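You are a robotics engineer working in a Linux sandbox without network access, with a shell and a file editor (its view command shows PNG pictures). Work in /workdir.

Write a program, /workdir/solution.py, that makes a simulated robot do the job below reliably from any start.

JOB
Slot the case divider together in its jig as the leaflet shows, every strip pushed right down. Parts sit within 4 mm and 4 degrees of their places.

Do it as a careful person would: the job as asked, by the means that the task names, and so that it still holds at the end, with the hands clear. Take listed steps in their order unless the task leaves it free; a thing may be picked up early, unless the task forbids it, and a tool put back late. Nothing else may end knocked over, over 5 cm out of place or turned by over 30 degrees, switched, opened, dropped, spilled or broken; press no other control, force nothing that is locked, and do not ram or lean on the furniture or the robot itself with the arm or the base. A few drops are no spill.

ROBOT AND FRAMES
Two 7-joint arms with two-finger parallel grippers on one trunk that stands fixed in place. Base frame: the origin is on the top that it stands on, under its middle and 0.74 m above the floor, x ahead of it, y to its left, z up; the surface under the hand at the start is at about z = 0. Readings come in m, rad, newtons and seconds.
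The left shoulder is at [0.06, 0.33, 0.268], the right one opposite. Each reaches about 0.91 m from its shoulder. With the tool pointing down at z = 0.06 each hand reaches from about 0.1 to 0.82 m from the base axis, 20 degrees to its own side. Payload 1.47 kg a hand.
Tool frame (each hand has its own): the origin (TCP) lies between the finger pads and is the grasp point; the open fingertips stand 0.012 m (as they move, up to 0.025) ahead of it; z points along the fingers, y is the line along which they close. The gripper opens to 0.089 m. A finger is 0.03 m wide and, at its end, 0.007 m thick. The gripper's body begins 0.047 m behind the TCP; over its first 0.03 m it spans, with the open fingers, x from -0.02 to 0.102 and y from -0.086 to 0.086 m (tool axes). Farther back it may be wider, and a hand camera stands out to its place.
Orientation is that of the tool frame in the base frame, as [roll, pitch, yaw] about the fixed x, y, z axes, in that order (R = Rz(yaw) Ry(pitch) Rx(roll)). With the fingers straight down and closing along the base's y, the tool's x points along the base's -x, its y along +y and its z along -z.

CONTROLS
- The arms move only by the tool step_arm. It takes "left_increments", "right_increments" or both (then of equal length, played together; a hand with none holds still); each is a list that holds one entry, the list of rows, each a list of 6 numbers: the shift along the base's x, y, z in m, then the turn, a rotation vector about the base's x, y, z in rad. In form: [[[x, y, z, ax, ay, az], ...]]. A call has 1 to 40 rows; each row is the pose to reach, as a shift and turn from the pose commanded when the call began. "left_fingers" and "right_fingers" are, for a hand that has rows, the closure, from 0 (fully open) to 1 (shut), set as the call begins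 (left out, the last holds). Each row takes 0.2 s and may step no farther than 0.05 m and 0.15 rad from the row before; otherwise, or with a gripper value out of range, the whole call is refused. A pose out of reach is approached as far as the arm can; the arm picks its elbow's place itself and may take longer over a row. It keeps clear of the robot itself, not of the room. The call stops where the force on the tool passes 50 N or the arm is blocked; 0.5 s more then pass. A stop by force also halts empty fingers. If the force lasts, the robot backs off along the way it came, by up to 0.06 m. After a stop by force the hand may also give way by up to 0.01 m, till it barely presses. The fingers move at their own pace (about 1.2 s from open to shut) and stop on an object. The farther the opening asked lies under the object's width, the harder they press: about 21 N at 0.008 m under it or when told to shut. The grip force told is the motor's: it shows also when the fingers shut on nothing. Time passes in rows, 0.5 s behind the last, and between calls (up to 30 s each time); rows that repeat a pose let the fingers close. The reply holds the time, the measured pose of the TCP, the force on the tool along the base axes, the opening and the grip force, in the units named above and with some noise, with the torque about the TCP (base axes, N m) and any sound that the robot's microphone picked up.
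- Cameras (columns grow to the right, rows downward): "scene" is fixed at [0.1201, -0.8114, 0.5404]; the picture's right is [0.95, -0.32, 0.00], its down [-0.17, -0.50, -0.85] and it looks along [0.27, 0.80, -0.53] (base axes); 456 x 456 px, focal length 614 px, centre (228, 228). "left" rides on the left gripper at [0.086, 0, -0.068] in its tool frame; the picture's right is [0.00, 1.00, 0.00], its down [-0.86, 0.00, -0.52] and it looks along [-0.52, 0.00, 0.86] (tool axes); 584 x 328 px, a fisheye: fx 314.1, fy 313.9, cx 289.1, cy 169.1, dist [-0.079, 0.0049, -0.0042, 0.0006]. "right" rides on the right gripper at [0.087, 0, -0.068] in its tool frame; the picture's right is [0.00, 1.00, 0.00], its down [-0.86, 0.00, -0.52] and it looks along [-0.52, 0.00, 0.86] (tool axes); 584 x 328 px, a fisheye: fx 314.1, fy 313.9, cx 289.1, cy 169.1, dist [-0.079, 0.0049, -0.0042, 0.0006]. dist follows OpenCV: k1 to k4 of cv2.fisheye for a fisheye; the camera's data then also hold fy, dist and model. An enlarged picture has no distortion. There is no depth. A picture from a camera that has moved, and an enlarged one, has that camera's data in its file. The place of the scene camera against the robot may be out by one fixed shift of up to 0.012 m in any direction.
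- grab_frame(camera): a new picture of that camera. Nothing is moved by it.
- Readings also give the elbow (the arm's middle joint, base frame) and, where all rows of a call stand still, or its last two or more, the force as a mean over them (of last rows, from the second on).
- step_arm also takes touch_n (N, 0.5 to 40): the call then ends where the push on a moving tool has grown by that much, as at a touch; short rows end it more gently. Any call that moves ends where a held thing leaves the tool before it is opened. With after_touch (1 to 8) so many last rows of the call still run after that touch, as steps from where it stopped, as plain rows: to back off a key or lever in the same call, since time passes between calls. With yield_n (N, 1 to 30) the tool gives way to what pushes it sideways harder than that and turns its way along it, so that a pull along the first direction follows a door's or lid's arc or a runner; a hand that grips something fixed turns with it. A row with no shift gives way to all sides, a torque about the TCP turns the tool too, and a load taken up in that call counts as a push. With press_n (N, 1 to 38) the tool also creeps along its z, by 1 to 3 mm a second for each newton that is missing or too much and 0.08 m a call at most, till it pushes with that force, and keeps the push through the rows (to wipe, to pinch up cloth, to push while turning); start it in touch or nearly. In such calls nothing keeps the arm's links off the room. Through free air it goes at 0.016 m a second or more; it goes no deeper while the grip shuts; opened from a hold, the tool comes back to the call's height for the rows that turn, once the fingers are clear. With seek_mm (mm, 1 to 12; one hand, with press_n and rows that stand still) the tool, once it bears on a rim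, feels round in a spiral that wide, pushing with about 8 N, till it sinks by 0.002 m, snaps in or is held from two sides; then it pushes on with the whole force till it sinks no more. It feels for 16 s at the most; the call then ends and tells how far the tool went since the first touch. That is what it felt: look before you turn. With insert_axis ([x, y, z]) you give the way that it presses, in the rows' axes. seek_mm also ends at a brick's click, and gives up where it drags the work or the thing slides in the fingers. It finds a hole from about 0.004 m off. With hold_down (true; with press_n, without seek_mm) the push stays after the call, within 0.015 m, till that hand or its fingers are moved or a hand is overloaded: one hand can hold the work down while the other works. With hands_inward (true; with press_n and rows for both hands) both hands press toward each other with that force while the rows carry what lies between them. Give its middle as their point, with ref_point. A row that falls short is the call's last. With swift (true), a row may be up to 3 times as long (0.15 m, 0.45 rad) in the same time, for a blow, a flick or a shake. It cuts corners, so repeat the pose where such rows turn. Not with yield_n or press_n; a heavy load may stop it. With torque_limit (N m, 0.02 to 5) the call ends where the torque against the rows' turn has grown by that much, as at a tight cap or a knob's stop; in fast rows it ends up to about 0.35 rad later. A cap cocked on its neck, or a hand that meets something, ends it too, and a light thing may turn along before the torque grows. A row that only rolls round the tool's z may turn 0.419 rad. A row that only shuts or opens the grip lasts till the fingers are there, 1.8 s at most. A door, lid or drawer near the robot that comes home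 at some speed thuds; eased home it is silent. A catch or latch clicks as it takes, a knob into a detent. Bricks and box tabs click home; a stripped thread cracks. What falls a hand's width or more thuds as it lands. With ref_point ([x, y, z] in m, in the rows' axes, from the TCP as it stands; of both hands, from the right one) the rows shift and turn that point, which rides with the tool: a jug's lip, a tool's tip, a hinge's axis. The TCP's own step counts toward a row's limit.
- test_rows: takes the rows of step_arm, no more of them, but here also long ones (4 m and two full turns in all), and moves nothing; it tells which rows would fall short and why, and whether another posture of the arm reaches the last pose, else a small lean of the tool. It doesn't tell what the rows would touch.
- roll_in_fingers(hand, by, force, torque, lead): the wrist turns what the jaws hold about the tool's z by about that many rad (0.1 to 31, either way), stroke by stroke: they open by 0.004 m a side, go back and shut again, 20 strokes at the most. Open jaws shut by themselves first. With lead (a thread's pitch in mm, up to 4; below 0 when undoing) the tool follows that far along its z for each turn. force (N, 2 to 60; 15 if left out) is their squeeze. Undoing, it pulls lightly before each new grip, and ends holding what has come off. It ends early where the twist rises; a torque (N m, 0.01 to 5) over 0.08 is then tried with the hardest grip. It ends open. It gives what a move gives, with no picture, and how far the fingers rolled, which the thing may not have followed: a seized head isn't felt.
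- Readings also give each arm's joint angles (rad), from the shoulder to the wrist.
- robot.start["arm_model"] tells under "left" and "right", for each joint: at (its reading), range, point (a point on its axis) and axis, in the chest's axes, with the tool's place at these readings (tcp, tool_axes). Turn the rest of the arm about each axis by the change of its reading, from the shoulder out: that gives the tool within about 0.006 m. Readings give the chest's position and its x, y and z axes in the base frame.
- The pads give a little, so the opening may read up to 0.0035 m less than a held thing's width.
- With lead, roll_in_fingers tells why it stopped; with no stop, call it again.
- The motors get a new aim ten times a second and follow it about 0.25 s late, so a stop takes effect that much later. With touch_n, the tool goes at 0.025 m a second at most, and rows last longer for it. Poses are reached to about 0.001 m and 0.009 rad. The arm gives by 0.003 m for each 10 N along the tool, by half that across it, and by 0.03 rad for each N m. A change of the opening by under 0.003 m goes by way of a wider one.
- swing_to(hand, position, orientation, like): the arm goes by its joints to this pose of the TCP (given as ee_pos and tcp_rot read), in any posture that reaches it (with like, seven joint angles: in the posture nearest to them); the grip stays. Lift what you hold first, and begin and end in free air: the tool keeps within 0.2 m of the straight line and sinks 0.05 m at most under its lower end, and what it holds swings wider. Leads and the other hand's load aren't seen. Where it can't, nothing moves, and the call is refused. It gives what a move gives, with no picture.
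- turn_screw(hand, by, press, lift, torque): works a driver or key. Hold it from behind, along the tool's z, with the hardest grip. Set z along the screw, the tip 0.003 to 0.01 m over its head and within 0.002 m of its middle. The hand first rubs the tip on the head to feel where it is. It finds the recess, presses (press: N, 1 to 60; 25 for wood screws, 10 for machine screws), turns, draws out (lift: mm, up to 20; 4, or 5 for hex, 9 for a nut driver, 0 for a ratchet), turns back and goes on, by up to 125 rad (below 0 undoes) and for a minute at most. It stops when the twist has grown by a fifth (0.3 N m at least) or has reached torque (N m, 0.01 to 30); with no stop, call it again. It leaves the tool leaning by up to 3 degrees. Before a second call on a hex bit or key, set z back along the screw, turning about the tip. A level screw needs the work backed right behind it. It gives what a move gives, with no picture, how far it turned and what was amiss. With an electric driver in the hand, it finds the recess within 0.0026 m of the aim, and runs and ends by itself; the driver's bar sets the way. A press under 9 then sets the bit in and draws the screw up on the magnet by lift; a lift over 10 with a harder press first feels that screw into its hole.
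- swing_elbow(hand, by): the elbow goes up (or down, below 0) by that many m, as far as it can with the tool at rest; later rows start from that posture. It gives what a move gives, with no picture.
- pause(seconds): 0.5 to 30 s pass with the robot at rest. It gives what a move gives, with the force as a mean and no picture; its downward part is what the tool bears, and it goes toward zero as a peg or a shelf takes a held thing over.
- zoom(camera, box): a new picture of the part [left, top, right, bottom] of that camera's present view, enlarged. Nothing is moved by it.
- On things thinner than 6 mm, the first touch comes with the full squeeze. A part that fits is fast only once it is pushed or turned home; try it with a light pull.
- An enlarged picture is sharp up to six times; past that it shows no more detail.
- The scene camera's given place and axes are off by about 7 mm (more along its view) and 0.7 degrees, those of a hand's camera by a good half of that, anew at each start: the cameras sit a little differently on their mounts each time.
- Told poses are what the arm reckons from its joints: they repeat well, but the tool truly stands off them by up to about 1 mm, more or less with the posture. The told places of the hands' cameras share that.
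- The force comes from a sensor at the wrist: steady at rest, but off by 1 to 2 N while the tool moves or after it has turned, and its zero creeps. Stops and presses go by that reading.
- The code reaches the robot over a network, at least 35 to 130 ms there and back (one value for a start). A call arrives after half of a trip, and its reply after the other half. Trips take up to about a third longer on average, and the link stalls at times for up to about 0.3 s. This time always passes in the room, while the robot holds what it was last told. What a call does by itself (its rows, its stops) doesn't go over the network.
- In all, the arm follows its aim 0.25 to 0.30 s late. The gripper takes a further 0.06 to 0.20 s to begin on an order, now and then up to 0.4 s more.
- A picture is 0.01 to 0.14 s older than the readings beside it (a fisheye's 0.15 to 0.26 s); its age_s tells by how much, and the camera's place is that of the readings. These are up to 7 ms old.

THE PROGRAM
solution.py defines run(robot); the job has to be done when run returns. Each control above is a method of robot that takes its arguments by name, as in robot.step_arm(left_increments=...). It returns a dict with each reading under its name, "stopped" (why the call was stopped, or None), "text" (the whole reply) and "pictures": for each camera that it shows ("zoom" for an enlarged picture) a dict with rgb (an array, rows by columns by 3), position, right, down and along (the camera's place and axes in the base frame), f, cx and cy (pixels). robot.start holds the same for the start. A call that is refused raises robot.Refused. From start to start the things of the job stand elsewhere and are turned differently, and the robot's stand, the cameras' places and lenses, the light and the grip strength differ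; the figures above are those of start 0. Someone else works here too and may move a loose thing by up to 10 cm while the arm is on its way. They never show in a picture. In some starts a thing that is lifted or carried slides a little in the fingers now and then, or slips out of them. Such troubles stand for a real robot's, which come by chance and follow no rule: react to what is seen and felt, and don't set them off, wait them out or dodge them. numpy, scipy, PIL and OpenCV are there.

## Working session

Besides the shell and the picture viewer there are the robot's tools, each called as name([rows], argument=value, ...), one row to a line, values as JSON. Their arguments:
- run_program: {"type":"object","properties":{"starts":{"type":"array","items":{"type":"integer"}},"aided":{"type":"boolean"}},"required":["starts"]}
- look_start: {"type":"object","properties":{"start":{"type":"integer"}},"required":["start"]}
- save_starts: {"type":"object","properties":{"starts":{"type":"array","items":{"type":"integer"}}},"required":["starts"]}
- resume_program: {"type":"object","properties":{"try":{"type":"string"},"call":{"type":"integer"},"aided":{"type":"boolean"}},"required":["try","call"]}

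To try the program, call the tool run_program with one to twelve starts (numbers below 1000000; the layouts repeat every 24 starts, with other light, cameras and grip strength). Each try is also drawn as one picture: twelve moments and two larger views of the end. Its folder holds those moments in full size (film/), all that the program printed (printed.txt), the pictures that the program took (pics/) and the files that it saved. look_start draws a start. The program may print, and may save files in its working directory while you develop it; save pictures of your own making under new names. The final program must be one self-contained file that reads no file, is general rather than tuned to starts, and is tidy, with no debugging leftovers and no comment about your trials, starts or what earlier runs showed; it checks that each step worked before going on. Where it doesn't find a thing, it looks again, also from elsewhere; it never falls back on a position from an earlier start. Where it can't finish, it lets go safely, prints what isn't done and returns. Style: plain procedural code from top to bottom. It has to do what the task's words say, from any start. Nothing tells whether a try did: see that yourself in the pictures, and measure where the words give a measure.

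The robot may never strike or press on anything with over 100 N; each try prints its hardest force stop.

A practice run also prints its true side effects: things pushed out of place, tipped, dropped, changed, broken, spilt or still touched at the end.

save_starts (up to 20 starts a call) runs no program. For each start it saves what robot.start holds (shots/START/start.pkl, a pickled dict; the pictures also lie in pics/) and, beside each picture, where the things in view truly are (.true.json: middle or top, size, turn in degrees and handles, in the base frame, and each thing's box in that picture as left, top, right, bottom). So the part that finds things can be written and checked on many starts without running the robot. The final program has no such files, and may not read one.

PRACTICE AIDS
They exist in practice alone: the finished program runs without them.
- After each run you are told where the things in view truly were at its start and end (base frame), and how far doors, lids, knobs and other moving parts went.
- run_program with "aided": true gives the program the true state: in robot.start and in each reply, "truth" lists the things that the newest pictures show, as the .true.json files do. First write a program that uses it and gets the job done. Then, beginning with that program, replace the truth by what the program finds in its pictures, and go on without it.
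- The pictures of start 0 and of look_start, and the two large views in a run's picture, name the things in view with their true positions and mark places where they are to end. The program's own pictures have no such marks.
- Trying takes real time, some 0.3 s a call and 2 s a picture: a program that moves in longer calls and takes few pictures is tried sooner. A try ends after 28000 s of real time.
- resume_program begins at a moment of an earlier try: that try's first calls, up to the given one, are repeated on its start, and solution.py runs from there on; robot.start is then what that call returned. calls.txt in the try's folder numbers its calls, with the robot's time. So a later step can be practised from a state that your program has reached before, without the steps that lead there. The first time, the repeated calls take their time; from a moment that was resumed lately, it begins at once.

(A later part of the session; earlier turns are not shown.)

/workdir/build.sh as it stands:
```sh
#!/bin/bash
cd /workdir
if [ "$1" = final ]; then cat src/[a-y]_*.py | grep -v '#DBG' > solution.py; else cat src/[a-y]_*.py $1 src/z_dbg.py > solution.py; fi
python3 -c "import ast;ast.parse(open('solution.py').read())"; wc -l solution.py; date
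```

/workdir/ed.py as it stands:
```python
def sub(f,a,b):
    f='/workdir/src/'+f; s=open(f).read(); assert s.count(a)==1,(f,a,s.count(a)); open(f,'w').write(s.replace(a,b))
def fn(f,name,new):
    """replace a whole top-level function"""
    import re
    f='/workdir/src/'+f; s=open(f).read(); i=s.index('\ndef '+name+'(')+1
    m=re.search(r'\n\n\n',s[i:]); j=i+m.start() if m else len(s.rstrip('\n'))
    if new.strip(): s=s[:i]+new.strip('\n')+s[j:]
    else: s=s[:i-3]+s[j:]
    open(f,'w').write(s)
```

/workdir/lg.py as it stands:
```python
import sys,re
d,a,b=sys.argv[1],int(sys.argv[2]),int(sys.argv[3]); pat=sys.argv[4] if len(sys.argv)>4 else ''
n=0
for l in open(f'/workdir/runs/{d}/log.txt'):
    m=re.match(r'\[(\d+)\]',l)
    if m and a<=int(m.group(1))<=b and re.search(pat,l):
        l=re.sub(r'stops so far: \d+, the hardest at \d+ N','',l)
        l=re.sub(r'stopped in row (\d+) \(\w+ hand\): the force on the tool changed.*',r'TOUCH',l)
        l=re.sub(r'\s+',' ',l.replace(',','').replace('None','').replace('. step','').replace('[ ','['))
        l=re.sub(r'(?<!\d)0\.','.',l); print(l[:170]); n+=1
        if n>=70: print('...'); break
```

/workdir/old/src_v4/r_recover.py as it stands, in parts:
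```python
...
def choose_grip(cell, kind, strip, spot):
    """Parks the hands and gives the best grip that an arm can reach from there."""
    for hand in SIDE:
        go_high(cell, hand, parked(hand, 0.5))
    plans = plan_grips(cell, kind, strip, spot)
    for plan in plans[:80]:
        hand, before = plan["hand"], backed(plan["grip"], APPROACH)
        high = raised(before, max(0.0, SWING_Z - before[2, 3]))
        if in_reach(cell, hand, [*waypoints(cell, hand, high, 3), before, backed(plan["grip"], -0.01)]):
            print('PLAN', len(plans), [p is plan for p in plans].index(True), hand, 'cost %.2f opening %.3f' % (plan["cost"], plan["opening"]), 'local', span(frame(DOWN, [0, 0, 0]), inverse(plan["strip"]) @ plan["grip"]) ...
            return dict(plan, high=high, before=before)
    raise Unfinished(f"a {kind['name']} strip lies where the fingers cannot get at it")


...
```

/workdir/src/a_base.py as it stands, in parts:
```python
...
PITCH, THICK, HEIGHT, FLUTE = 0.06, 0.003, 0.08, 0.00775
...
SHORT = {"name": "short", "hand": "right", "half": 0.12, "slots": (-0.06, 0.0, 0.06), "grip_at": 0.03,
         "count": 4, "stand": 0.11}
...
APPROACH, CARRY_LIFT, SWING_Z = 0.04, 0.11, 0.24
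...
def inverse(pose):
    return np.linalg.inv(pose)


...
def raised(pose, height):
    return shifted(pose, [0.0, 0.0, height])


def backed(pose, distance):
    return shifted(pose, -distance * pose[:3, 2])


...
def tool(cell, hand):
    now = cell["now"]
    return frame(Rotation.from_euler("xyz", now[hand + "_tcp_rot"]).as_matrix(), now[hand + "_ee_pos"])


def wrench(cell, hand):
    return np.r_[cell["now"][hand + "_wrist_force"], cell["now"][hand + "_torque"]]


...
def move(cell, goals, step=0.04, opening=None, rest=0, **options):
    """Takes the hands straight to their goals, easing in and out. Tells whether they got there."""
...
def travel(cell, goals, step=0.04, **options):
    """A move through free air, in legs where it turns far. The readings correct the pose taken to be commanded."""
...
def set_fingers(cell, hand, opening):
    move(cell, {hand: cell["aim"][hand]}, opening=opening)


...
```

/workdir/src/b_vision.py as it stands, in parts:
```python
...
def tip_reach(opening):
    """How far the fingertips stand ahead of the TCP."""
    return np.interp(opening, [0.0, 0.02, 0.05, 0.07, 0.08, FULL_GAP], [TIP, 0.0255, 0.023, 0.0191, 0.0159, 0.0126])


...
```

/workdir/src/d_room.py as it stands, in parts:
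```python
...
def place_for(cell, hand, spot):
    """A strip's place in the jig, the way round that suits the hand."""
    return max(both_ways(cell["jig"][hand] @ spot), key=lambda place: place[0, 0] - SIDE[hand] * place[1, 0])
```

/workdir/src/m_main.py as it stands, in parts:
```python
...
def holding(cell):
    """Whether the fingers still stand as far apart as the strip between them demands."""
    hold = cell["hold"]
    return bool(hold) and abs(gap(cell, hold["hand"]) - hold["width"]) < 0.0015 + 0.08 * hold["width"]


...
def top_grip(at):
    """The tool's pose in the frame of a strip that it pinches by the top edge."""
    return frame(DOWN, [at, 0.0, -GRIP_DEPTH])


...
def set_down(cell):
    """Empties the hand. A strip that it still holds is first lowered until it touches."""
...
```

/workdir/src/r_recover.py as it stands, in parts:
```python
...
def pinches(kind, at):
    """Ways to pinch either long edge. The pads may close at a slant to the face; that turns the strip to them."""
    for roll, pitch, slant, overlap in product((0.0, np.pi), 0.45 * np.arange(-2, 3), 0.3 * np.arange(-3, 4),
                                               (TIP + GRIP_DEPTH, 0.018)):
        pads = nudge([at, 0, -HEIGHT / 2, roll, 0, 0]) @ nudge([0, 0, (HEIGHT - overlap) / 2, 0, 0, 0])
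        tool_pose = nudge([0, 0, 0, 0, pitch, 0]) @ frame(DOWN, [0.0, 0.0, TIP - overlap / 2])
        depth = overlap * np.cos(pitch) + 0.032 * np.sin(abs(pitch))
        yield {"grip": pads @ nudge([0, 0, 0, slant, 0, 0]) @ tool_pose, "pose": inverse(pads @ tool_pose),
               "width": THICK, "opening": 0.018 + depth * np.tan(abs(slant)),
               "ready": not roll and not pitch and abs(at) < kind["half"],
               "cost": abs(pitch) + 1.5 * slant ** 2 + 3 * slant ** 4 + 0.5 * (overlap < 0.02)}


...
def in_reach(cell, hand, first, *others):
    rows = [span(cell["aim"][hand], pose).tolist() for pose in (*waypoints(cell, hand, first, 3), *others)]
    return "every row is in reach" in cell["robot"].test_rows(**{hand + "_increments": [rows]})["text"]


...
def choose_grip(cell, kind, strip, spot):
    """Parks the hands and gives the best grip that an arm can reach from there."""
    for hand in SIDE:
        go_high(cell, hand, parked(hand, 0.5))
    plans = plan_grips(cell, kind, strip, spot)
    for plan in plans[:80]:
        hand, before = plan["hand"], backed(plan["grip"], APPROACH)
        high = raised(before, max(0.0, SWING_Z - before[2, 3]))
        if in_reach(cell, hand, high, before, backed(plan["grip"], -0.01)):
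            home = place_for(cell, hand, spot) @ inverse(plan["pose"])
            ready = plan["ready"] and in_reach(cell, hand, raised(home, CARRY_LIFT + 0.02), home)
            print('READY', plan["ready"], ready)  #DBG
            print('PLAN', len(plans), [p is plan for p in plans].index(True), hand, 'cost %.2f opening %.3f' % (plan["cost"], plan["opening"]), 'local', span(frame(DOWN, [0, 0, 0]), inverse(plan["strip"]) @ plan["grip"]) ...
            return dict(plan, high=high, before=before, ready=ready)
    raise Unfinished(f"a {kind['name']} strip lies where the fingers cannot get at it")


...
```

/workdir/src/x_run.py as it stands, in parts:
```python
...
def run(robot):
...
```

View /workdir/pics/v.png

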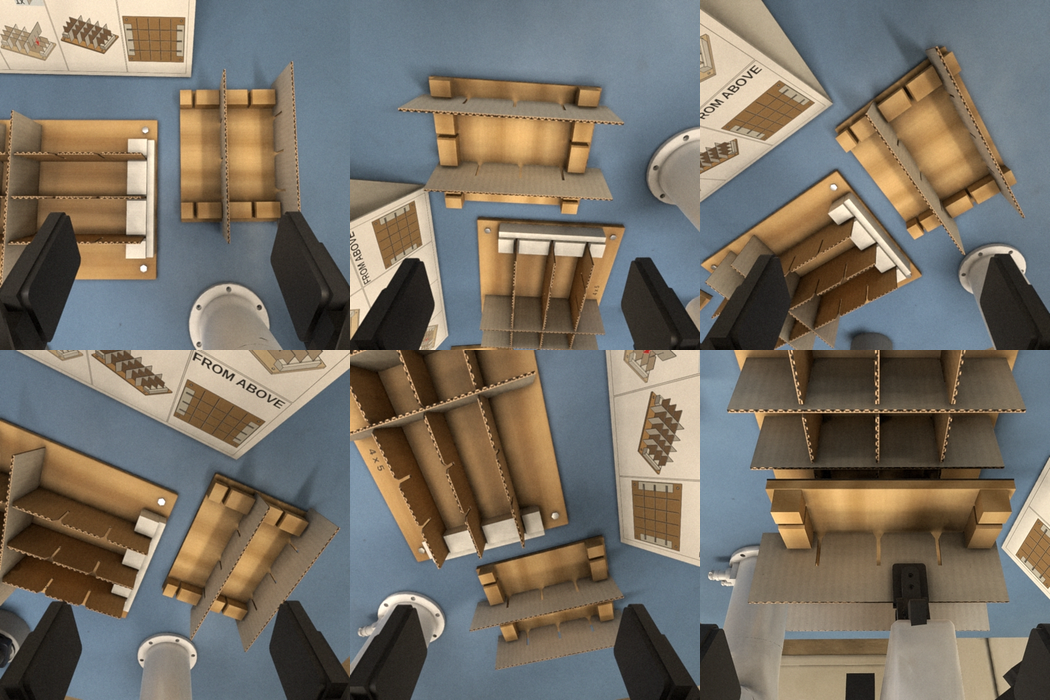

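```bash
cd /workdir && cat > fz.py <<'E'
import sys,re,glob,subprocess
for d in sorted(sum([glob.glob(f'runs/{r}_*') for r in sys.argv[1:]],[])):
    t=subprocess.run(['python3','lg.py',d[5:],'0','9999'],capture_output=True,text=True).stdout.splitlines()
    out=[]
    for i,l in enumerate(t):
        if ' PLAN ' in l:
            z=[];got=0
            for m in t[i+1:i+12]:
                g=re.search(r'\[(\S+) (\S+) (\S+)\s*\] F \[(\S+) (\S+) (\S+)\s*\].*gap (\S+)',m)
                if not g: continue
                gp=float(g.group(7))
                if 0.002<gp<0.0045 or 0.074<gp<0.081:
                    z.append(g.group(6))
            out.append('/'.join(z[1:3]))
    print(d[5:],out)
E
python3 fz.py 037 038 039 040 041
```

```text
037_start48 []
037_start52 []
037_start57 ['.0/-.5']
037_start60 ['-.3/-.3']
037_start61 []
037_start62 []
037_start63 []
037_start64 []
037_start65 []
037_start66 []
037_start67 []
037_start68 []
038_start42 []
038_start52 []
038_start61 []
038_start69 []
038_start70 []
038_start71 []
038_start72 []
038_start73 []
038_start74 []
038_start75 []
038_start76 []
038_start9 []
039_start77 ['-.3/-.2']
039_start78 ['-.3/.1']
039_start79 []
039_start80 ['-.6/-.6']
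039_start81 []
039_start82 []
039_start83 ['-.1/-.1']
039_start84 ['.1/-.3']
039_start85 ['-.4/-.6']
039_start86 []
040_start103 ['-.2/.0']
040_start87 ['']
040_start88 ['']
040_start89 []
040_start90 ['-.1/.1']
040_start91 ['-.1/-.3']
040_start92 ['-.1/-.6']
040_start93 ['-.4/-.7']
040_start94 ['-.1/.1']
040_start95 ['-.4/-.4']
041_start100 ['-.3/-.1']
041_start112 ['-.7/-.1']
041_start114 ['-.1/-.2']
041_start127 ['-.3/-.5']
041_start96 ['-.1/.1']
041_start97 ['']
041_start98 []
041_start99 ['-.2/-.5']
```

```bash
cd /workdir && python3 lg.py 041_start127 0 9999 'PLAN|READY|meet|HOME|INJECT|HANDOVER|PRESS|reach' | cut -c1-230 | head -60
```

```text
[44] INJECT 0 .0 .015 
[63] READY True True 
[63] PLAN 2178 0 right cost .14 opening .018 local [. . -.012 . -. . ] lean [. -. . -.17] 
[81] HOME 0 2 .001 [-.0003 -.0003] 
[91] PRESS [-.0002 -.0001] 
[103] INJECT 1 .0 .023 
[122] READY True True 
[122] PLAN 1340 0 left cost -.23 opening .018 local [. . -.012 -. . . ] lean [-.01 -.01 -. .28] 
[131] INJECT 1 .02 .017 
[149] READY False False 
[149] PLAN 79 0 left cost 1.73 opening .088 local [. .019 -.04 -1.562 -. . ] lean [. -. . .43] 
[162] HANDOVER True 
[178] HOME 0 2 .001 [.0003 -.0003] 
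[188] PRESS [-.0002 -.0002] 
[202] INJECT 2 .07 .008 
[221] READY True True 
[221] PLAN 506 0 left cost 1.83 opening .029 local [.12 -.002 -.012 .3 . -. ] lean [-1.06 .26 . -.75] 
[237] l 532.8 [.2008 -.1722 .1863] F [.1 .0 .3] T [-.01 .01 .0] gap .0029 left hand out of reach approached as far as the arm can: row 1 (row 1: the arm would meet the ot
[246] l 552.2 [.2008 -.1721 .1862] F [-.2 .0 .1] T [-.01 -.03 .0] gap .0029 left hand out of reach approached as far as the arm can: row 1 (row 1: the arm would meet the 
[255] l 571.1 [.2002 -.1717 .1902] F [.0 .1 -.2] T [-.03 .01 .0] gap .0029 left hand out of reach approached as far as the arm can: row 1 (row 1: the arm would meet the o
[263] l 589.0 [.2037 -.1738 .1921] F [.2 .0 .0] T [-.03 .02 .01] gap .0029 left hand out of reach approached as far as the arm can: row 2 (row 2: the arm would meet the o
[281] READY False False 
[281] PLAN 274 0 right cost 2.16 opening .030 local [. -.009 -.084 2.542 -. . ] lean [. .36 . 1.57] 
[294] HANDOVER True 
[311] HOME 0 2 .0046 [.0002 -.0003] 
[321] PRESS [-.0004 -.0003] 
[334] INJECT 3 .28 .018 
[365] READY True True 
[365] PLAN 355 0 right cost .80 opening .029 local [.03 -.002 -.012 .3 -. . ] lean [-.34 .17 . -.3 ] 
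[381] HOME 0 2 -.0 [-. .0001] 
[391] PRESS [-.0003 -.0003] 
[401] INJECT 4 .69 .017 
[419] READY False False 
[419] PLAN 276 0 right cost 1.94 opening .088 local [. -.018 -.04 1.587 . . ] lean [. . . -.14] 
[432] HANDOVER True 
[448] HOME 0 2 .0013 [-.0005 . ] 
[458] PRESS [-.0004 -.0004] 
[477] HOME 0 2 .0002 [-.0001 .0001] 
[487] PRESS [-.0001 . ] 
[505] HOME 0 2 .0006 [-.0003 -.0003] 
[515] PRESS [-.0002 . ] 
[530] PRESS [-.0005 -.0003] 
[542] PRESS [-.0003 -.0004] 
```

```bash
cd /workdir && cat lg.py; ls runs/041_start114; head -c 600 runs/041_start114/log.txt
```

```text
import sys,re
d,a,b=sys.argv[1],int(sys.argv[2]),int(sys.argv[3]); pat=sys.argv[4] if len(sys.argv)>4 else ''
n=0
for l in open(f'/workdir/runs/{d}/log.txt'):
    m=re.match(r'\[(\d+)\]',l)
    if m and a<=int(m.group(1))<=b and re.search(pat,l):
        l=re.sub(r'stops so far: \d+, the hardest at \d+ N','',l)
        l=re.sub(r'stopped in row (\d+) \(\w+ hand\): the force on the tool changed.*',r'TOUCH',l)
        l=re.sub(r'\s+',' ',l.replace(',','').replace('None','').replace('. step','').replace('[ ','['))
        l=re.sub(r'(?<!\d)0\.','.',l); print(l[:170]); n+=1
        if n>=70: print('...'); break
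calls.txt
cell101.pkl
cell125.pkl
cell165.pkl
cell202.pkl
cell242.pkl
cell311.pkl
cell427.pkl
cell47.pkl
cell483.pkl
cell532.pkl
cell573.pkl
cell623.pkl
cell663.pkl
cell713.pkl
cell75.pkl
cell787.pkl
cell821.pkl
cell862.pkl
film
film.png
log.pkl
log.txt
pics
printed.txt
solution.py
[1]   . step l 2.2 [0.3693, 0.341, 0.3807] F [0.1, -0.2, -0.2] T [0.04, 0.02, 0.0] gap 0.0888
[1]   . step r 2.2 [0.3702, -0.34, 0.3804] F [-0.9, 0.7, -0.2] T [-0.11, -0.13, 0.0] gap 0.0888
[2]   . swin l 5.9 [0.3398, 0.3802, 0.3597] F [0.6, -0.4, 0.0] T [0.01, 0.11, 0.02] gap 0.0888
[3]   . swin r 9.3 [0.3401, -0.3795, 0.3599] F [0.1, -2.6, 4.5] T [0.38, 0.02, 0.0] gap 0.0888
[4]   . step r 12.5 [0.4008, 0.0008, 0.3293] F [0.0, -2.9, 4.2] T [0.42, 0.19, 0.12] gap 0.0888
[6]   . step r 15.0 [0.3318, 0.0467, 0.221] F [-0.2, -2.7, 4.8] T [0.38, 0.01, 0.01] gap 0.0888
[8]   . step r 19.1 [0.265, 
```

```bash
cd /workdir && cat > fz.py <<'E'
import sys,re,glob
for d in sorted(sum([glob.glob(f'runs/{r}_*') for r in sys.argv[1:]],[])):
    t=open(d+'/log.txt').read().splitlines()
    out=[]
    for i,l in enumerate(t):
        if ' PLAN ' in l:
            z=[];f0=None
            for m in t[i+1:i+10]:
                g=re.search(r'\] F \[(\S+), (\S+), (\S+)\].*gap (\S+)',m)
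                if not g: continue
                gp=float(g.group(4))
                if f0 is None: f0=float(g.group(3))
                if 0.002<gp<0.0045 or 0.074<gp<0.081:
                    z.append('%.1f'%(float(g.group(3))-f0))
            out.append('/'.join(z[1:3]))
    if out: print(d[5:],' '.join(out))
E
python3 fz.py 037 038 039 040 041
```

```text
037_start57 -0.4/-0.9 -0.1/-0.1
037_start60 -0.4/-0.4 -0.4/-0.2 0.5/0.7
037_start61 -0.3/-0.3
037_start63 -0.1/0.0
038_start52 -0.5/-0.4
038_start71 -0.8/-0.9
038_start74 -0.8/-0.6
039_start77 -0.6/-0.5 -0.2/0.2 -0.3 -0.4/-0.3 -0.5/-0.5 -1.3/-1.3 -0.2/0.0
039_start78 0.0/0.4 -0.8/-0.6 -0.3/-0.5 -0.1/0.2 -0.5/-0.2 0.3/0.3
039_start79 0.1/0.1 -0.6/-0.6 0.1/0.2 0.6/0.6 -1.5/-1.5 0.0 3.1/3.2 -1.8/-1.7 -0.3/-0.3 0.3/0.3 -0.4/-0.5
039_start80 -1.5/-1.5 -0.9/-0.6 0.0/0.0 -0.5/-0.2 -0.2/-0.1 0.7/0.6 -1.4/-1.8 -0.2/-0.1 -0.2/-0.2 -0.1/-0.1
039_start81 0.1/-0.1 -0.4/-0.3 -0.2/-0.2 -0.1/-0.1
039_start82 -0.4/-0.3 -0.2/-0.2 -0.4/-0.2 -0.7/-0.3 -0.2
039_start83 -0.1/-0.1 -0.2/-0.1 -0.1/0.0 -0.5/-0.3 0.1/0.3 -0.6/-0.8 -0.5/-0.5
039_start84 -0.8/-1.2 -0.6/-0.6 0.0/-0.1 0.1/0.1 -0.2/-0.1 0.7/0.5 0.1/-0.4 0.1/-0.1 0.0/-0.1  -0.1/0.1
039_start85 -0.5/-0.7 -0.4/-0.3 0.3/0.2 0.3/0.4 -0.6/-0.8
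039_start86 0.0/0.2 -0.3/-0.2 -0.2/-0.2 -0.1/0.0 -0.6/-0.7
040_start103 0.0/0.2 0.4/0.2 -0.3/-0.3 -0.5/-0.6 0.0/-0.3 -0.1/-0.3 0.7/1.0 0.0/0.1
040_start87 -0.5/-0.5 0.0/0.0 -0.5/-0.6  0.0/-0.2 0.2/0.1 -0.3/-0.3 -0.8/-0.7
040_start88 0.1/0.1 -0.1/-0.4 0.0/0.1 -0.4/-0.5 -0.3/-0.2 -0.3/-0.4 -0.3/-0.1 -0.4/-0.6
040_start89 -0.5/-0.4 0.0/-0.2 -0.2/-0.1 -0.3/-0.6 -0.6/-0.7 0.1/0.4 0.3/0.6
040_start90 0.1/0.3 -1.0/-1.1 -0.2/0.0 -0.2/0.0 -0.3/-0.2 -0.3/0.0 0.4/0.5 -0.3/-0.1 -0.2/-0.5
040_start91 0.3/0.1 -0.1/-0.2 0.1/-0.1 -0.5/-0.7 -0.1/-0.6 -0.1/0.6
040_start92 -0.2/-0.7 0.0/-0.2 -0.5/-0.3 -0.1/-0.3 -0.6/-0.6 0.2/0.3
040_start93 -0.4/-0.7 0.0/0.3 -0.1/-0.2 -0.4/-0.4 -0.2/-0.1
040_start94 0.2/0.4 -0.3/-0.6 -0.2/0.0 0.8/0.8 0.5/0.2 -0.4/-0.8 -0.3/-0.4 -0.1/-0.1 -0.1/0.1
040_start95 -0.2/-0.2 0.2/0.1 -0.2/-0.1 0.7/0.5 0.4/0.6 -0.9/-0.6 0.5/0.5 -0.7/-0.8 0.0/-0.1 -0.5/-0.5
041_start100 -0.9/-0.7 -0.5/-0.4 -0.1/0.1 0.1/-0.1  0.3/0.0 0.1/0.1 -0.3/0.0
041_start112 -0.8/-0.2 -0.3/0.3 -0.3/-0.5 -0.1/-0.2 1.0/1.0 -2.5/-2.5 -0.7/-0.9 0.2/0.3
041_start114 0.2/0.1 -0.3/-0.1 -0.2 -0.1/-0.3 -0.6/-0.5 0.2/0.1 -1.7/-0.7 0.8/0.6 -1.0/-0.8 -4.3/-5.2 0.4/0.5 0.3/0.2 0.2/0.1 -1.2/-1.4 -0.9/-0.9 0.3/0.2 -0.4/-0.4 -0.2/-0.4
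041_start127 -3.7/-3.9 -0.4/-0.3 -0.4/-0.4 -0.1/-0.2 -1.1/-1.1 2.1/2.2 0.1/0.0
041_start96 -0.3/-0.1 -0.1/-0.1 -0.3/-0.8 -0.1/-0.5 0.3/0.0
041_start97 0.5/0.5 -0.2/-0.4 0.1/0.1 -0.3/-0.1 0.2/0.0 0.2/0.1 -0.3/-0.2  -0.6/-0.5
041_start98 -0.2/0.0 -0.4/-0.9  0.3/0.6 0.4/0.7 -0.7/-0.4 -0.9/-1.0
041_start99 -1.7/-2.0   -0.5/-0.7 0.0/-0.3 -0.1/-0.1 -0.2/-0.1
```

```bash
cd /workdir && python3 lg.py 041_start127 58 72; grep -n PLAN runs/041_start112/log.txt | sed -n 6p;  grep -n PLAN runs/039_start79/log.txt | sed -n 7p; sed -i 's/if f0 is None: f0=float(g.group(3))/k+=1\n                if k==2: f0=float(g.group(3))/; s/z=\[\];f0=None/z=[];f0=0;k=0/' fz.py; python3 fz.py 039 040 041 | tr ' ' '\n' | grep / | awk -F/ '$1<-1.3 || $1>1.3'
```

```text
[58] . swin r 95.4 [.2932 .0629 .3389] F [-1.2 5.4 2.6] T [-.87 -.14 -.03] gap .0888 
[59] truth [.261 -.05 .052] -10.0 0 [.012 .092] mine-truth mm [-.9 -.6 -1.4] 
[59] LOOSE long [.259 -.05 .04 ] 5 .5 [.2601 -.0506 .0506] [.99 -.16 . ] [-. -. 1.] 
[60] . swin l 118.9 [.3399 .5002 .3598] F [-.2 .4 -.2] T [-.06 -.02 -.01] gap .0199 
[61] . swin r 121.5 [.3407 -.4995 .3595] F [-1.2 6.6 3.4] T [-1.04 -.15 -.02] gap .0888 
[63] READY True True 
[63] PLAN 2178 0 right cost .14 opening .018 local [. . -.012 . -. . ] lean [. -. . -.17] 
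[64] r 130.9 [.2593 -.051 .241] F [-1.3 6.7 3.4] T [-1.06 -.15 -.02] gap .0175 
[65] r 136.4 [.2591 -.0513 .1188] F [.0 .2 -.1] T [-.02 .01 .0] gap .018 
[66] r 138.9 [.2602 -.0511 .079] F [.1 .1 .0] T [-.03 .02 -.01] gap .0175 
[67] r 142.1 [.2602 -.0511 .0789] F [-.1 .0 -.1] T [.01 -.01 .0] gap .0029 
[68] r 144.9 [.2596 -.0514 .1185] F [.2 .1 -.3] T [-.01 .03 .0] gap .0029 
[69] r 146.8 [.2596 -.0515 .1902] F [.1 -.1 -.5] T [.01 .01 .0] gap .0029 
[70] r 148.4 [.3202 -.0513 .1903] F [.1 -.1 -.1] T [.02 .02 .0] gap .0029 
[71] . swin l 150.7 [.3402 .3701 .3398] F [-.3 .7 -.2] T [-.1 -.01 .04] gap .0199 
[72] l 152.5 [.3401 .3702 .3398] F [-.2 .6 -.3] T [-.07 .02 .04] gap .0888 
308:[301] PLAN 417 0 right cost 2.17 opening 0.088 local [-0.    -0.019 -0.04   1.571  0.    -0.   ] lean [-0.03 -0.46 -0.    0.36]
465:[461] PLAN 212 9 right cost 2.79 opening 0.050 local [ 0.115 -0.003 -0.014  0.59   0.436  0.135] lean [-0.28  0.5   0.   -0.68]
-1.5/-1.1
-4.5/-5.4
```

```bash
cd /workdir && cp -r src old/src_v5 && cat > e.py <<'E'
from ed import *
sub('r_recover.py','not roll and not pitch and abs(at) < kind["half"]','not roll and not pitch and abs(at) < 0.1')
sub('r_recover.py','''            home = place_for(cell, hand, spot) @ inverse(plan["pose"])
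            ready = plan["ready"] and in_reach(cell, hand, raised(home, CARRY_LIFT + 0.02), home)
            print('READY', plan["ready"], ready)  #DBG
''','')
sub('r_recover.py','dict(plan, high=high, before=before, ready=ready)','dict(plan, high=high, before=before)')
fn('r_recover.py','pick_up','''def close_on(cell, plan):
    """Shuts the fingers on a loose strip. Across its width, they first feel for what it lies on."""
    hand = plan["hand"]
    if plan["width"] > THICK:
        if not move(cell, {hand: backed(plan["grip"], -0.014)}, 0.001, touch_n=3):
            move(cell, {hand: backed(tool(cell, hand), tip_reach(plan["width"]) - tip_reach(plan["opening"]))})
        plan["pose"] = inverse(tool(cell, hand)) @ plan["strip"]
        set_fingers(cell, hand, plan["width"] - 0.012)
    else:
        travel(cell, {hand: plan["grip"]}, opening=0.0, rest=9, yield_n=3)
    cell["hold"] = plan


def pick_up(cell, plan):
    """Grips a loose strip as it lies and raises it, unless something heavy comes along. No failed grip is repeated."""
    hand = plan["hand"]
    cell["tried"].append(plan["grip"])
    near = (travel(cell, {hand: plan["high"]}, opening=plan["opening"])
            and travel(cell, {hand: plan["before"]}, 0.01, touch_n=6))
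    empty = wrench(cell, hand)
    if near and move(cell, {hand: plan["grip"]}, 0.01, rest=1, touch_n=6):
        close_on(cell, plan)
    away = raised if cell["hold"] else backed
    travel(cell, {hand: away(cell["aim"][hand], APPROACH)}, 0.005, rest=2, touch_n=15)
    print('WEIGHT', (wrench(cell, hand) - empty)[2].round(1))  #DBG
    if (wrench(cell, hand) - empty)[2] < -3:
        set_down(cell)
    if holding(cell):
        cell["tried"].clear()
''')
E
python3 e.py && python3 mkresume.py 1 041_start114:483 && ./build.sh r1.py && cat mkresume.py | head -40
```

```text
041_start114 cell483.pkl 1083.2
1404 solution.py
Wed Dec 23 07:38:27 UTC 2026
"""python3 mkresume.py [more] dir[:call] ... -> r1.py"""
from t3 import *
import zlib,base64
out={}; more=0
for a in sys.argv[1:]:
    if a.isdigit(): more=int(a); continue
    d,_,n=a.partition(':')
    fs=sorted(glob.glob(f'runs/{d}/cell{n or "*"}.pkl'),key=lambda f:int(re.findall(r'cell(\d+)',f)[0]))
    cell,kind,mid=pickle.load(open(fs[0],'rb'))
    if 'kind' in kind:
        V,cell,kind,mid,h=case(d); cell.update(hold=None,tried=[])
        cell['lens']={h:dict(l,rgb=np.zeros_like(l['rgb'])) for h,l in cell['lens'].items()}
    clock=cell.pop('now')['clock']
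    out[clock]=(cell,kind['name'],mid); print(d,fs[0].split('/')[-1],clock)
open('r1.py','w').write('''

import pickle as _p2, zlib as _z, base64 as _b
_CELLS = _p2.loads(_z.decompress(_b.b64decode(%r)))
def run(robot):
    global fetch
    cell, name, near = _CELLS[min(_CELLS, key=lambda c: abs(c - robot.start["clock"]))]
    n = len(cell["placed"])
    cell.update(robot=robot, now=robot.start, placed=STEPS[:n], last_seen=near)
    cell["aim"] = {h: cell["aim"][h] if close(cell["aim"][h], tool(cell, h), 0.003, 0.02) else tool(cell, h) for h in SIDE}
    real, fetch = fetch, lambda *a: None
    try:
        for kind, spot in STEPS[n:n + 1 + %d]:
            install(cell, kind, spot)
            cell["placed"].append((kind, spot))
            fetch = real
        print("DONE")
    except (Unfinished, robot.Refused) as trouble:
        print("Not done:", trouble)
    for hand in SIDE:
        rise(cell, hand, 0.25)
'''%(base64.b64encode(zlib.compress(pickle.dumps(out,4))).decode(),more))
```

resume_program(try="041_start114", call=483, aided=true)

```text
start 114: the program ran to its end; ended at 1230 s after 70 calls; force stops 0; side effects: none; picture: runs/042_start114/film.png
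truly, at the start (base frame, m): long divider strip middle [0.378, 0.298, 0.052], turned 10.0 degrees; long divider strip middle [0.386, 0.254, 0.052], turned 10.0 degrees; long divider strip middle [0.394, 0.21, 0.052], turned 10.0 degrees; short divider strip middle [0.33, -0.276, 0.052], turned 1.0 degrees; short divider strip middle [0.33, -0.321, 0.052], turned 1.0 degrees; short divider strip middle [0.331, -0.366, 0.052], turned 1.0 degrees; short divider strip middle [0.331, -0.411, 0.052], turned 1.0 degrees; long strip stand middle [0.386, 0.254, 0.018], turned -80.0 degrees; leaflet middle [0.569, -0.064, 0.133], turned -91.0 degrees; short strip stand middle [0.331, -0.344, 0.018], turned -89.0 degrees
truly, at the end (base frame, m): long divider strip middle [0.2, -0.05, 0.052], turned -90.0 degrees; long divider strip middle [0.26, -0.05, 0.052], turned 90.0 degrees; long divider strip middle [0.32, -0.05, 0.052], turned -90.0 degrees; short divider strip middle [0.26, 0.04, 0.052], turned 0.0 degrees; short divider strip middle [0.26, -0.02, 0.052], turned 0.0 degrees; short divider strip middle [0.26, -0.08, 0.052], turned 0.0 degrees; short divider strip middle [0.259, -0.14, 0.052], turned 0.0 degrees; long strip stand middle [0.385, 0.256, 0.018], turned -80.0 degrees; short strip stand middle [0.33, -0.343, 0.018], turned -90.0 degrees; leaflet middle [0.569, -0.064, 0.133], turned -91.0 degrees
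DONE
```

```bash
cd /workdir && python3 lg.py 042_start114 0 40 | cut -c1-170 | sed -n 8,40p
```

```text
[10] . swin r 1097.4 [.4108 -.2016 .3279] F [.0 .4 .3] T [-.06 .0 -.01] gap .0883 
[12] . swin r 1098.9 [.3337 -.1342 .328] F [-.4 .5 -.6] T [-.06 -.08 -.01] gap .0883 
[13] truth [.32 -.319 .052] .0 4 [.012 .092] mine-truth mm [-1. .7 -1.1] 
[13] LOOSE short [.3028 -.247 .04 ] 5 .42 [.319 -.3183 .0509] [-1. -. -.] [-. .07 1. ] 
[14] . swin l 1116.2 [.34 .4997 .3597] F [-.2 -.4 -.3] T [.05 -.02 .01] gap .0888 
[15] . swin r 1118.5 [.3393 -.5004 .3603] F [-.3 .2 .1] T [-.04 -.05 -.01] gap .0883 
[16] PLAN 1368 0 right cost -.14 opening .018 local [.03 . -.012 . -. . ] lean [-.07 -. -. . ] 
[17] r 1125.0 [.3492 -.3127 .2396] F [.2 .1 .2] T [-.02 .02 -.01] gap .0175 
[18] r 1130.4 [.3491 -.3131 .1189] F [-.1 .2 .4] T [-.03 -.02 .0] gap .0175 
[19] r 1132.8 [.3491 -.3161 .0787] F [.2 .0 -.3] T [-.02 .03 -.01] gap .0175 
[20] r 1135.9 [.3491 -.3163 .0786] F [-.1 -1.0 .0] T [-.05 -.02 .11] gap .0032 
[21] r 1138.7 [.3489 -.3159 .1189] F [.2 -.1 -.3] T [.02 .02 -.01] gap .0029 
[21] WEIGHT -.7 
[22] r 1140.3 [.3492 -.3159 .1903] F [.5 -.4 .2] T [.07 .09 -.01] gap .0029 
[23] . swin l 1142.5 [.3395 .3696 .34] F [-.6 -.2 -.3] T [.04 -.08 .01] gap .0888 
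[24] l 1143.3 [.3395 .3698 .3405] F [-.3 -.4 -.2] T [.07 -.04 .0] gap .0888 
[25] l 1146.5 [.2591 .1105 .3258] F [-.2 -.4 -.4] T [.04 -.04 .01] gap .0888 
[25] r 1146.5 [.29 -.0807 .1901] F [-.3 .1 -.2] T [-.02 -.06 .0] gap .0029 
[26] MEASURE .85 [.0001 -. -.0022 -. .003 . ] 
[26] truth [.26 -.08 .164] .0 0 [.123 .204] mine-truth mm [.3 -.6 .3] 
[27] l 1149.7 [.3411 .3708 .3403] F [-.3 -.6 -.4] T [.1 -.04 .0] gap .0888 
[27] r 1149.7 [.29 -.0804 .1879] F [-.1 .0 -.1] T [.0 -.02 .0] gap .0029 
[28] r 1151.7 [.2899 -.0806 .1675] F [.0 -.4 .3] T [.07 .0 .0] gap .0029 
[29] r 1153.6 [.29 -.0805 .1454] F [.1 .6 .1] T [-.09 .01 .0] gap .0029 
[30] r 1156.0 [.2898 -.0806 .1133] F [-.3 -.1 -.3] T [.01 -.05 .0] gap .0029 
[31] r 1158.4 [.2898 -.0801 .0813] F [.3 .1 .1] T [-.01 .04 .0] gap .0029 
[32] r 1159.7 [.2901 -.0798 .0787] F [.2 .0 .3] T [-.01 -.02 .0] gap .0029 TOUCH 
[32] HOME 0 2 .001 [. .0005] 
[33] r 1160.8 [.2901 -.0798 .0786] F [.1 -.1 -.2] T [.0 .03 .0] gap .0199 
[34] r 1162.6 [.2896 -.0803 .1566] F [.0 -.1 -.1] T [.01 .0 -.01] gap .0199 
[35] r 1163.8 [.3497 -.0807 .1564] F [-.5 -.3 -.1] T [.05 -.07 .0] gap .0 
[36] r 1165.8 [.3495 -.0796 .1205] F [.2 .2 .4] T [-.03 .03 .0] gap .0 
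[37] r 1167.7 [.3504 -.0799 .1163] F [.3 .1 .7] T [.01 .0 .0] gap .0 TOUCH 
```

```bash
cd /workdir && grep -h -B1 LOOSE runs/037_*/log.txt runs/038_*/log.txt | cut -c1-200 | grep -v '^--'; grep -n "def face_points" -A6 src/c_strips.py
```

```text
[57]    truth [0.358, -0.05, 0.052] -50.0 0 [0.012, 0.092] mine-truth mm [ 0.5  0.4 -1.1]
[57] LOOSE long [ 0.3588 -0.0501  0.04  ] 5 0.5 [ 0.3585 -0.0496  0.0509] [ 0.65 -0.76  0.  ] [0. 0. 1.] None
[254]    truth [0.373, -0.41, 0.052] -6.0 0 [0.012, 0.092] mine-truth mm [-0.  -0.1 -1.1]
[254] LOOSE short [ 0.3743 -0.4107  0.04  ] 5 0.45 [ 0.373  -0.4101  0.0509] [ 0.99 -0.11  0.  ] [0.   0.01 1.  ] None
[58]    truth [0.36, -0.05, 0.052] -44.0 0 [0.012, 0.092] mine-truth mm [-0.2 -0.3 -0.6]
[58] LOOSE long [ 0.3595 -0.0493  0.04  ] 5 0.51 [ 0.3598 -0.0503  0.0514] [ 0.72 -0.7   0.  ] [0.01 0.01 1.  ] None
[204]    truth [0.464, -0.36, 0.052] -21.0 0 [0.012, 0.092] mine-truth mm [-0.  -0.4  0.7]
[204] LOOSE short [ 0.4628 -0.3598  0.04  ] 5 0.47 [ 0.464  -0.3604  0.0527] [ 0.93 -0.36 -0.  ] [-0.   -0.01  1.  ] None
[286]    truth [0.344, -0.491, 0.002] -19.0 90 [0.0, 0.003] mine-truth mm [-0.3  0.5  1.2]
[286] LOOSE short [ 0.3611 -0.4416  0.04  ] 5 0.71 [ 0.3437 -0.4905  0.0032] [ 0.95 -0.33  0.  ] [-0.32 -0.95 -0.02] None
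[85]    truth [0.307, 0.204, 0.052] -4.0 0 [0.012, 0.092] mine-truth mm [ 0.1 -0.2 -1.6]
[85] LOOSE long [0.3103 0.2041 0.04  ] 5 0.51 [0.3071 0.2038 0.0504] [-1.    0.06 -0.01] [-0.01  0.    1.  ] None
[82]    truth [0.292, 0.268, 0.052] 11.0 0 [0.012, 0.092] mine-truth mm [ 0.  -0.  -1.1]
[82] LOOSE long [0.2949 0.2689 0.04  ] 5 0.48 [0.292  0.268  0.0509] [-0.98 -0.19 -0.  ] [-0.    0.02  1.  ] None
[111]    truth [0.36, -0.051, 0.052] -90.0 0 [0.012, 0.092] mine-truth mm [-0.4  0.7 -1.9]
[111] LOOSE long [ 0.3596 -0.0502  0.04  ] 5 0.43 [ 0.3596 -0.0503  0.0501] [-0. -1.  0.] [0. 0. 1.] None
[142]    truth [0.404, -0.272, 0.052] 12.0 0 [0.012, 0.092] mine-truth mm [-0.2 -0.5 -2.8]
[142] LOOSE short [ 0.4039 -0.2719  0.04  ] 5 0.47 [ 0.4038 -0.2725  0.0492] [ 0.98  0.2  -0.  ] [0.   0.01 1.  ] None
[167]    truth [0.401, -0.367, 0.052] 18.0 0 [0.012, 0.092] mine-truth mm [ 0.1 -0.7  1. ]
[167] LOOSE short [ 0.3979 -0.3673  0.04  ] 5 0.45 [ 0.4011 -0.3677  0.053 ] [-0.95 -0.31 -0.  ] [-0. -0.  1.] None
[71]    truth [0.317, -0.02, 0.072] -90.0 8 [0.012, 0.132] mine-truth mm [-0.2  0.6 -1.4]
[71] LOOSE long [ 0.32 -0.    0.04] 5 0.49 [ 0.3168 -0.0194  0.0706] [-0.    0.99  0.13] [ 0.02 -0.13  0.99] None
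255:def face_points(kind, spacing):
256-    xs = np.linspace(-kind["half"], kind["half"], int(2 * kind["half"] / spacing) + 1)
257-    return plane(xs, np.linspace(-HEIGHT, 0, int(HEIGHT / spacing) + 1), 0.0)[..., [0, 2, 1]].reshape(-1, 3)
258-
259-
260-def likeness(views, pose, kind, solids):
261-    """How clearly a strip's long edges, ends and slots all show, less the clutter on its face, where not hidden."""
```

```bash
cd /workdir && python3 - <<'E'
s=open('r1.py').read()
s=s.replace('''    real, fetch = fetch''','''    hand = "right"
    cell["hold"] = {"hand": hand, "kind": SHORT, "pose": inverse(top_grip(0.03)), "width": THICK, "ready": True}
    cell["tried"].append(tool(cell, hand))
    empty = wrench(cell, hand)
    travel(cell, {hand: raised(cell["aim"][hand], APPROACH)}, 0.005, rest=2, touch_n=15)
    print('WEIGHT', (wrench(cell, hand) - empty)[2].round(1))
    if (wrench(cell, hand) - empty)[2] < -3:
        set_down(cell)
    real, fetch = fetch''')
open('r2.py','w').write(s)
E
./build.sh r2.py
```

```text
1412 solution.py
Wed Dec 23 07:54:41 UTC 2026
```

resume_program(try="041_start114", call=504, aided=true)

```text
start 114: the program ran to its end; ended at 1306 s after 75 calls; force stops 0; side effects: none; picture: runs/043_start114/film.png
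truly, at the start (base frame, m): long divider strip middle [0.378, 0.298, 0.052], turned 10.0 degrees; long divider strip middle [0.386, 0.254, 0.052], turned 10.0 degrees; long divider strip middle [0.394, 0.21, 0.052], turned 10.0 degrees; short divider strip middle [0.33, -0.276, 0.052], turned 1.0 degrees; short divider strip middle [0.33, -0.321, 0.052], turned 1.0 degrees; short divider strip middle [0.331, -0.366, 0.052], turned 1.0 degrees; short divider strip middle [0.331, -0.411, 0.052], turned 1.0 degrees; long strip stand middle [0.386, 0.254, 0.018], turned -80.0 degrees; leaflet middle [0.569, -0.064, 0.133], turned -91.0 degrees; short strip stand middle [0.331, -0.344, 0.018], turned -89.0 degrees
truly, at the end (base frame, m): long divider strip middle [0.2, -0.049, 0.052], turned -90.0 degrees; long divider strip middle [0.26, -0.049, 0.052], turned 90.0 degrees; long divider strip middle [0.32, -0.049, 0.052], turned -90.0 degrees; short divider strip middle [0.26, 0.041, 0.052], turned 0.0 degrees; short divider strip middle [0.26, -0.02, 0.052], turned 0.0 degrees; short divider strip middle [0.26, -0.079, 0.052], turned 0.0 degrees; short divider strip middle [0.26, -0.14, 0.052], turned 0.0 degrees; long strip stand middle [0.385, 0.256, 0.018], turned -80.0 degrees; short strip stand middle [0.329, -0.343, 0.018], turned -90.0 degrees; leaflet middle [0.569, -0.064, 0.133], turned -91.0 degrees
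DONE
```

```bash
cd /workdir && python3 lg.py 043_start114 0 28 | cut -c1-170
```

```text
[1] r 1140.8 [.3483 -.3151 .1192] F [.1 -.6 -4.3] T [.22 -.07 .0] gap .0029 
[1] WEIGHT -4.4 
[2] r 1143.3 [.3488 -.3155 .0816] F [.4 1.1 -2.8] T [.03 .09 .0] gap .0029 TOUCH 
[3] r 1144.9 [.3488 -.3162 .0817] F [.1 .3 -.4] T [-.05 .01 .0] gap .0199 
[4] . swin l 1147.2 [.3401 .37 .3399] F [-.3 -.4 -.3] T [.08 -.05 .01] gap .0888 
[5] l 1147.9 [.3399 .3702 .3399] F [-.3 -.5 -.4] T [.09 -.05 .0] gap .0888 
[5] DUMP short [.3185 -.3183 .0541] 
[6] . swin l 1150.2 [.3404 .4999 .3602] F [-.3 -.6 -.4] T [.08 -.04 .01] gap .0888 
[7] r 1152.5 [.3484 -.3156 .2392] F [-.2 .0 -.4] T [.0 -.02 .0] gap .0199 
[8] r 1154.3 [.3485 -.3155 .239] F [-.4 .0 -.2] T [.0 -.05 .0] gap .0888 
[9] . swin r 1158.5 [.2524 -.3183 .344] F [-.5 -.3 -1.4] T [.04 -.18 .02] gap .0888 
[11] . swin r 1163.5 [.329 -.4631 .3153] F [-.8 .7 -1.6] T [-.1 -.13 -.01] gap .0888 
[13] . swin r 1165.2 [.4149 -.384 .3282] F [-.2 .0 -.6] T [.0 -.04 .0] gap .0888 
[15] . swin r 1166.9 [.4262 -.2723 .3283] F [-.3 .1 -.6] T [-.01 -.06 .0] gap .0888 
[17] . swin r 1168.5 [.3491 -.2058 .328] F [-.3 1.0 -.9] T [-.15 -.05 -.01] gap .0888 
[18] truth [.32 -.318 .052] .0 5 [.012 .092] mine-truth mm [-.5 .1 -. ] 
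[18] LOOSE short [.3185 -.3183 .04 ] 5 .46 [.3195 -.3179 .052 ] [1. -. -.] [. .08 1. ] 
[19] . swin l 1189.2 [.3404 .4998 .3601] F [-.4 -.3 -.6] T [.05 -.05 .01] gap .0888 
[20] . swin r 1191.4 [.3397 -.5003 .3603] F [-.8 .0 .2] T [.0 -.12 .0] gap .0888 
[21] PLAN 1376 0 right cost -.14 opening .018 local [-.03 . -.012 -. -. . ] lean [-.08 . . -. ] 
[22] r 1199.4 [.2893 -.3118 .2396] F [-1.1 .4 -.6] T [-.06 -.17 .02] gap .018 
[23] r 1204.8 [.2891 -.3121 .1198] F [.0 .2 .1] T [-.03 .01 .0] gap .018 
[24] r 1207.2 [.2897 -.3152 .0798] F [.5 -.1 -.1] T [.0 .08 .0] gap .018 
[25] r 1210.2 [.2898 -.3153 .0798] F [.1 -1.5 .3] T [.04 .01 .06] gap .0029 
[26] r 1213.0 [.2897 -.3153 .1196] F [.0 .0 .0] T [-.01 .01 -.01] gap .0029 
[26] WEIGHT -.1 
[27] r 1214.6 [.2896 -.3154 .1899] F [-.2 .4 -.1] T [-.06 -.02 .0] gap .0029 
[28] . swin l 1216.8 [.3399 .3698 .3401] F [-.4 -.3 -.6] T [.06 -.05 .01] gap .0888 
```

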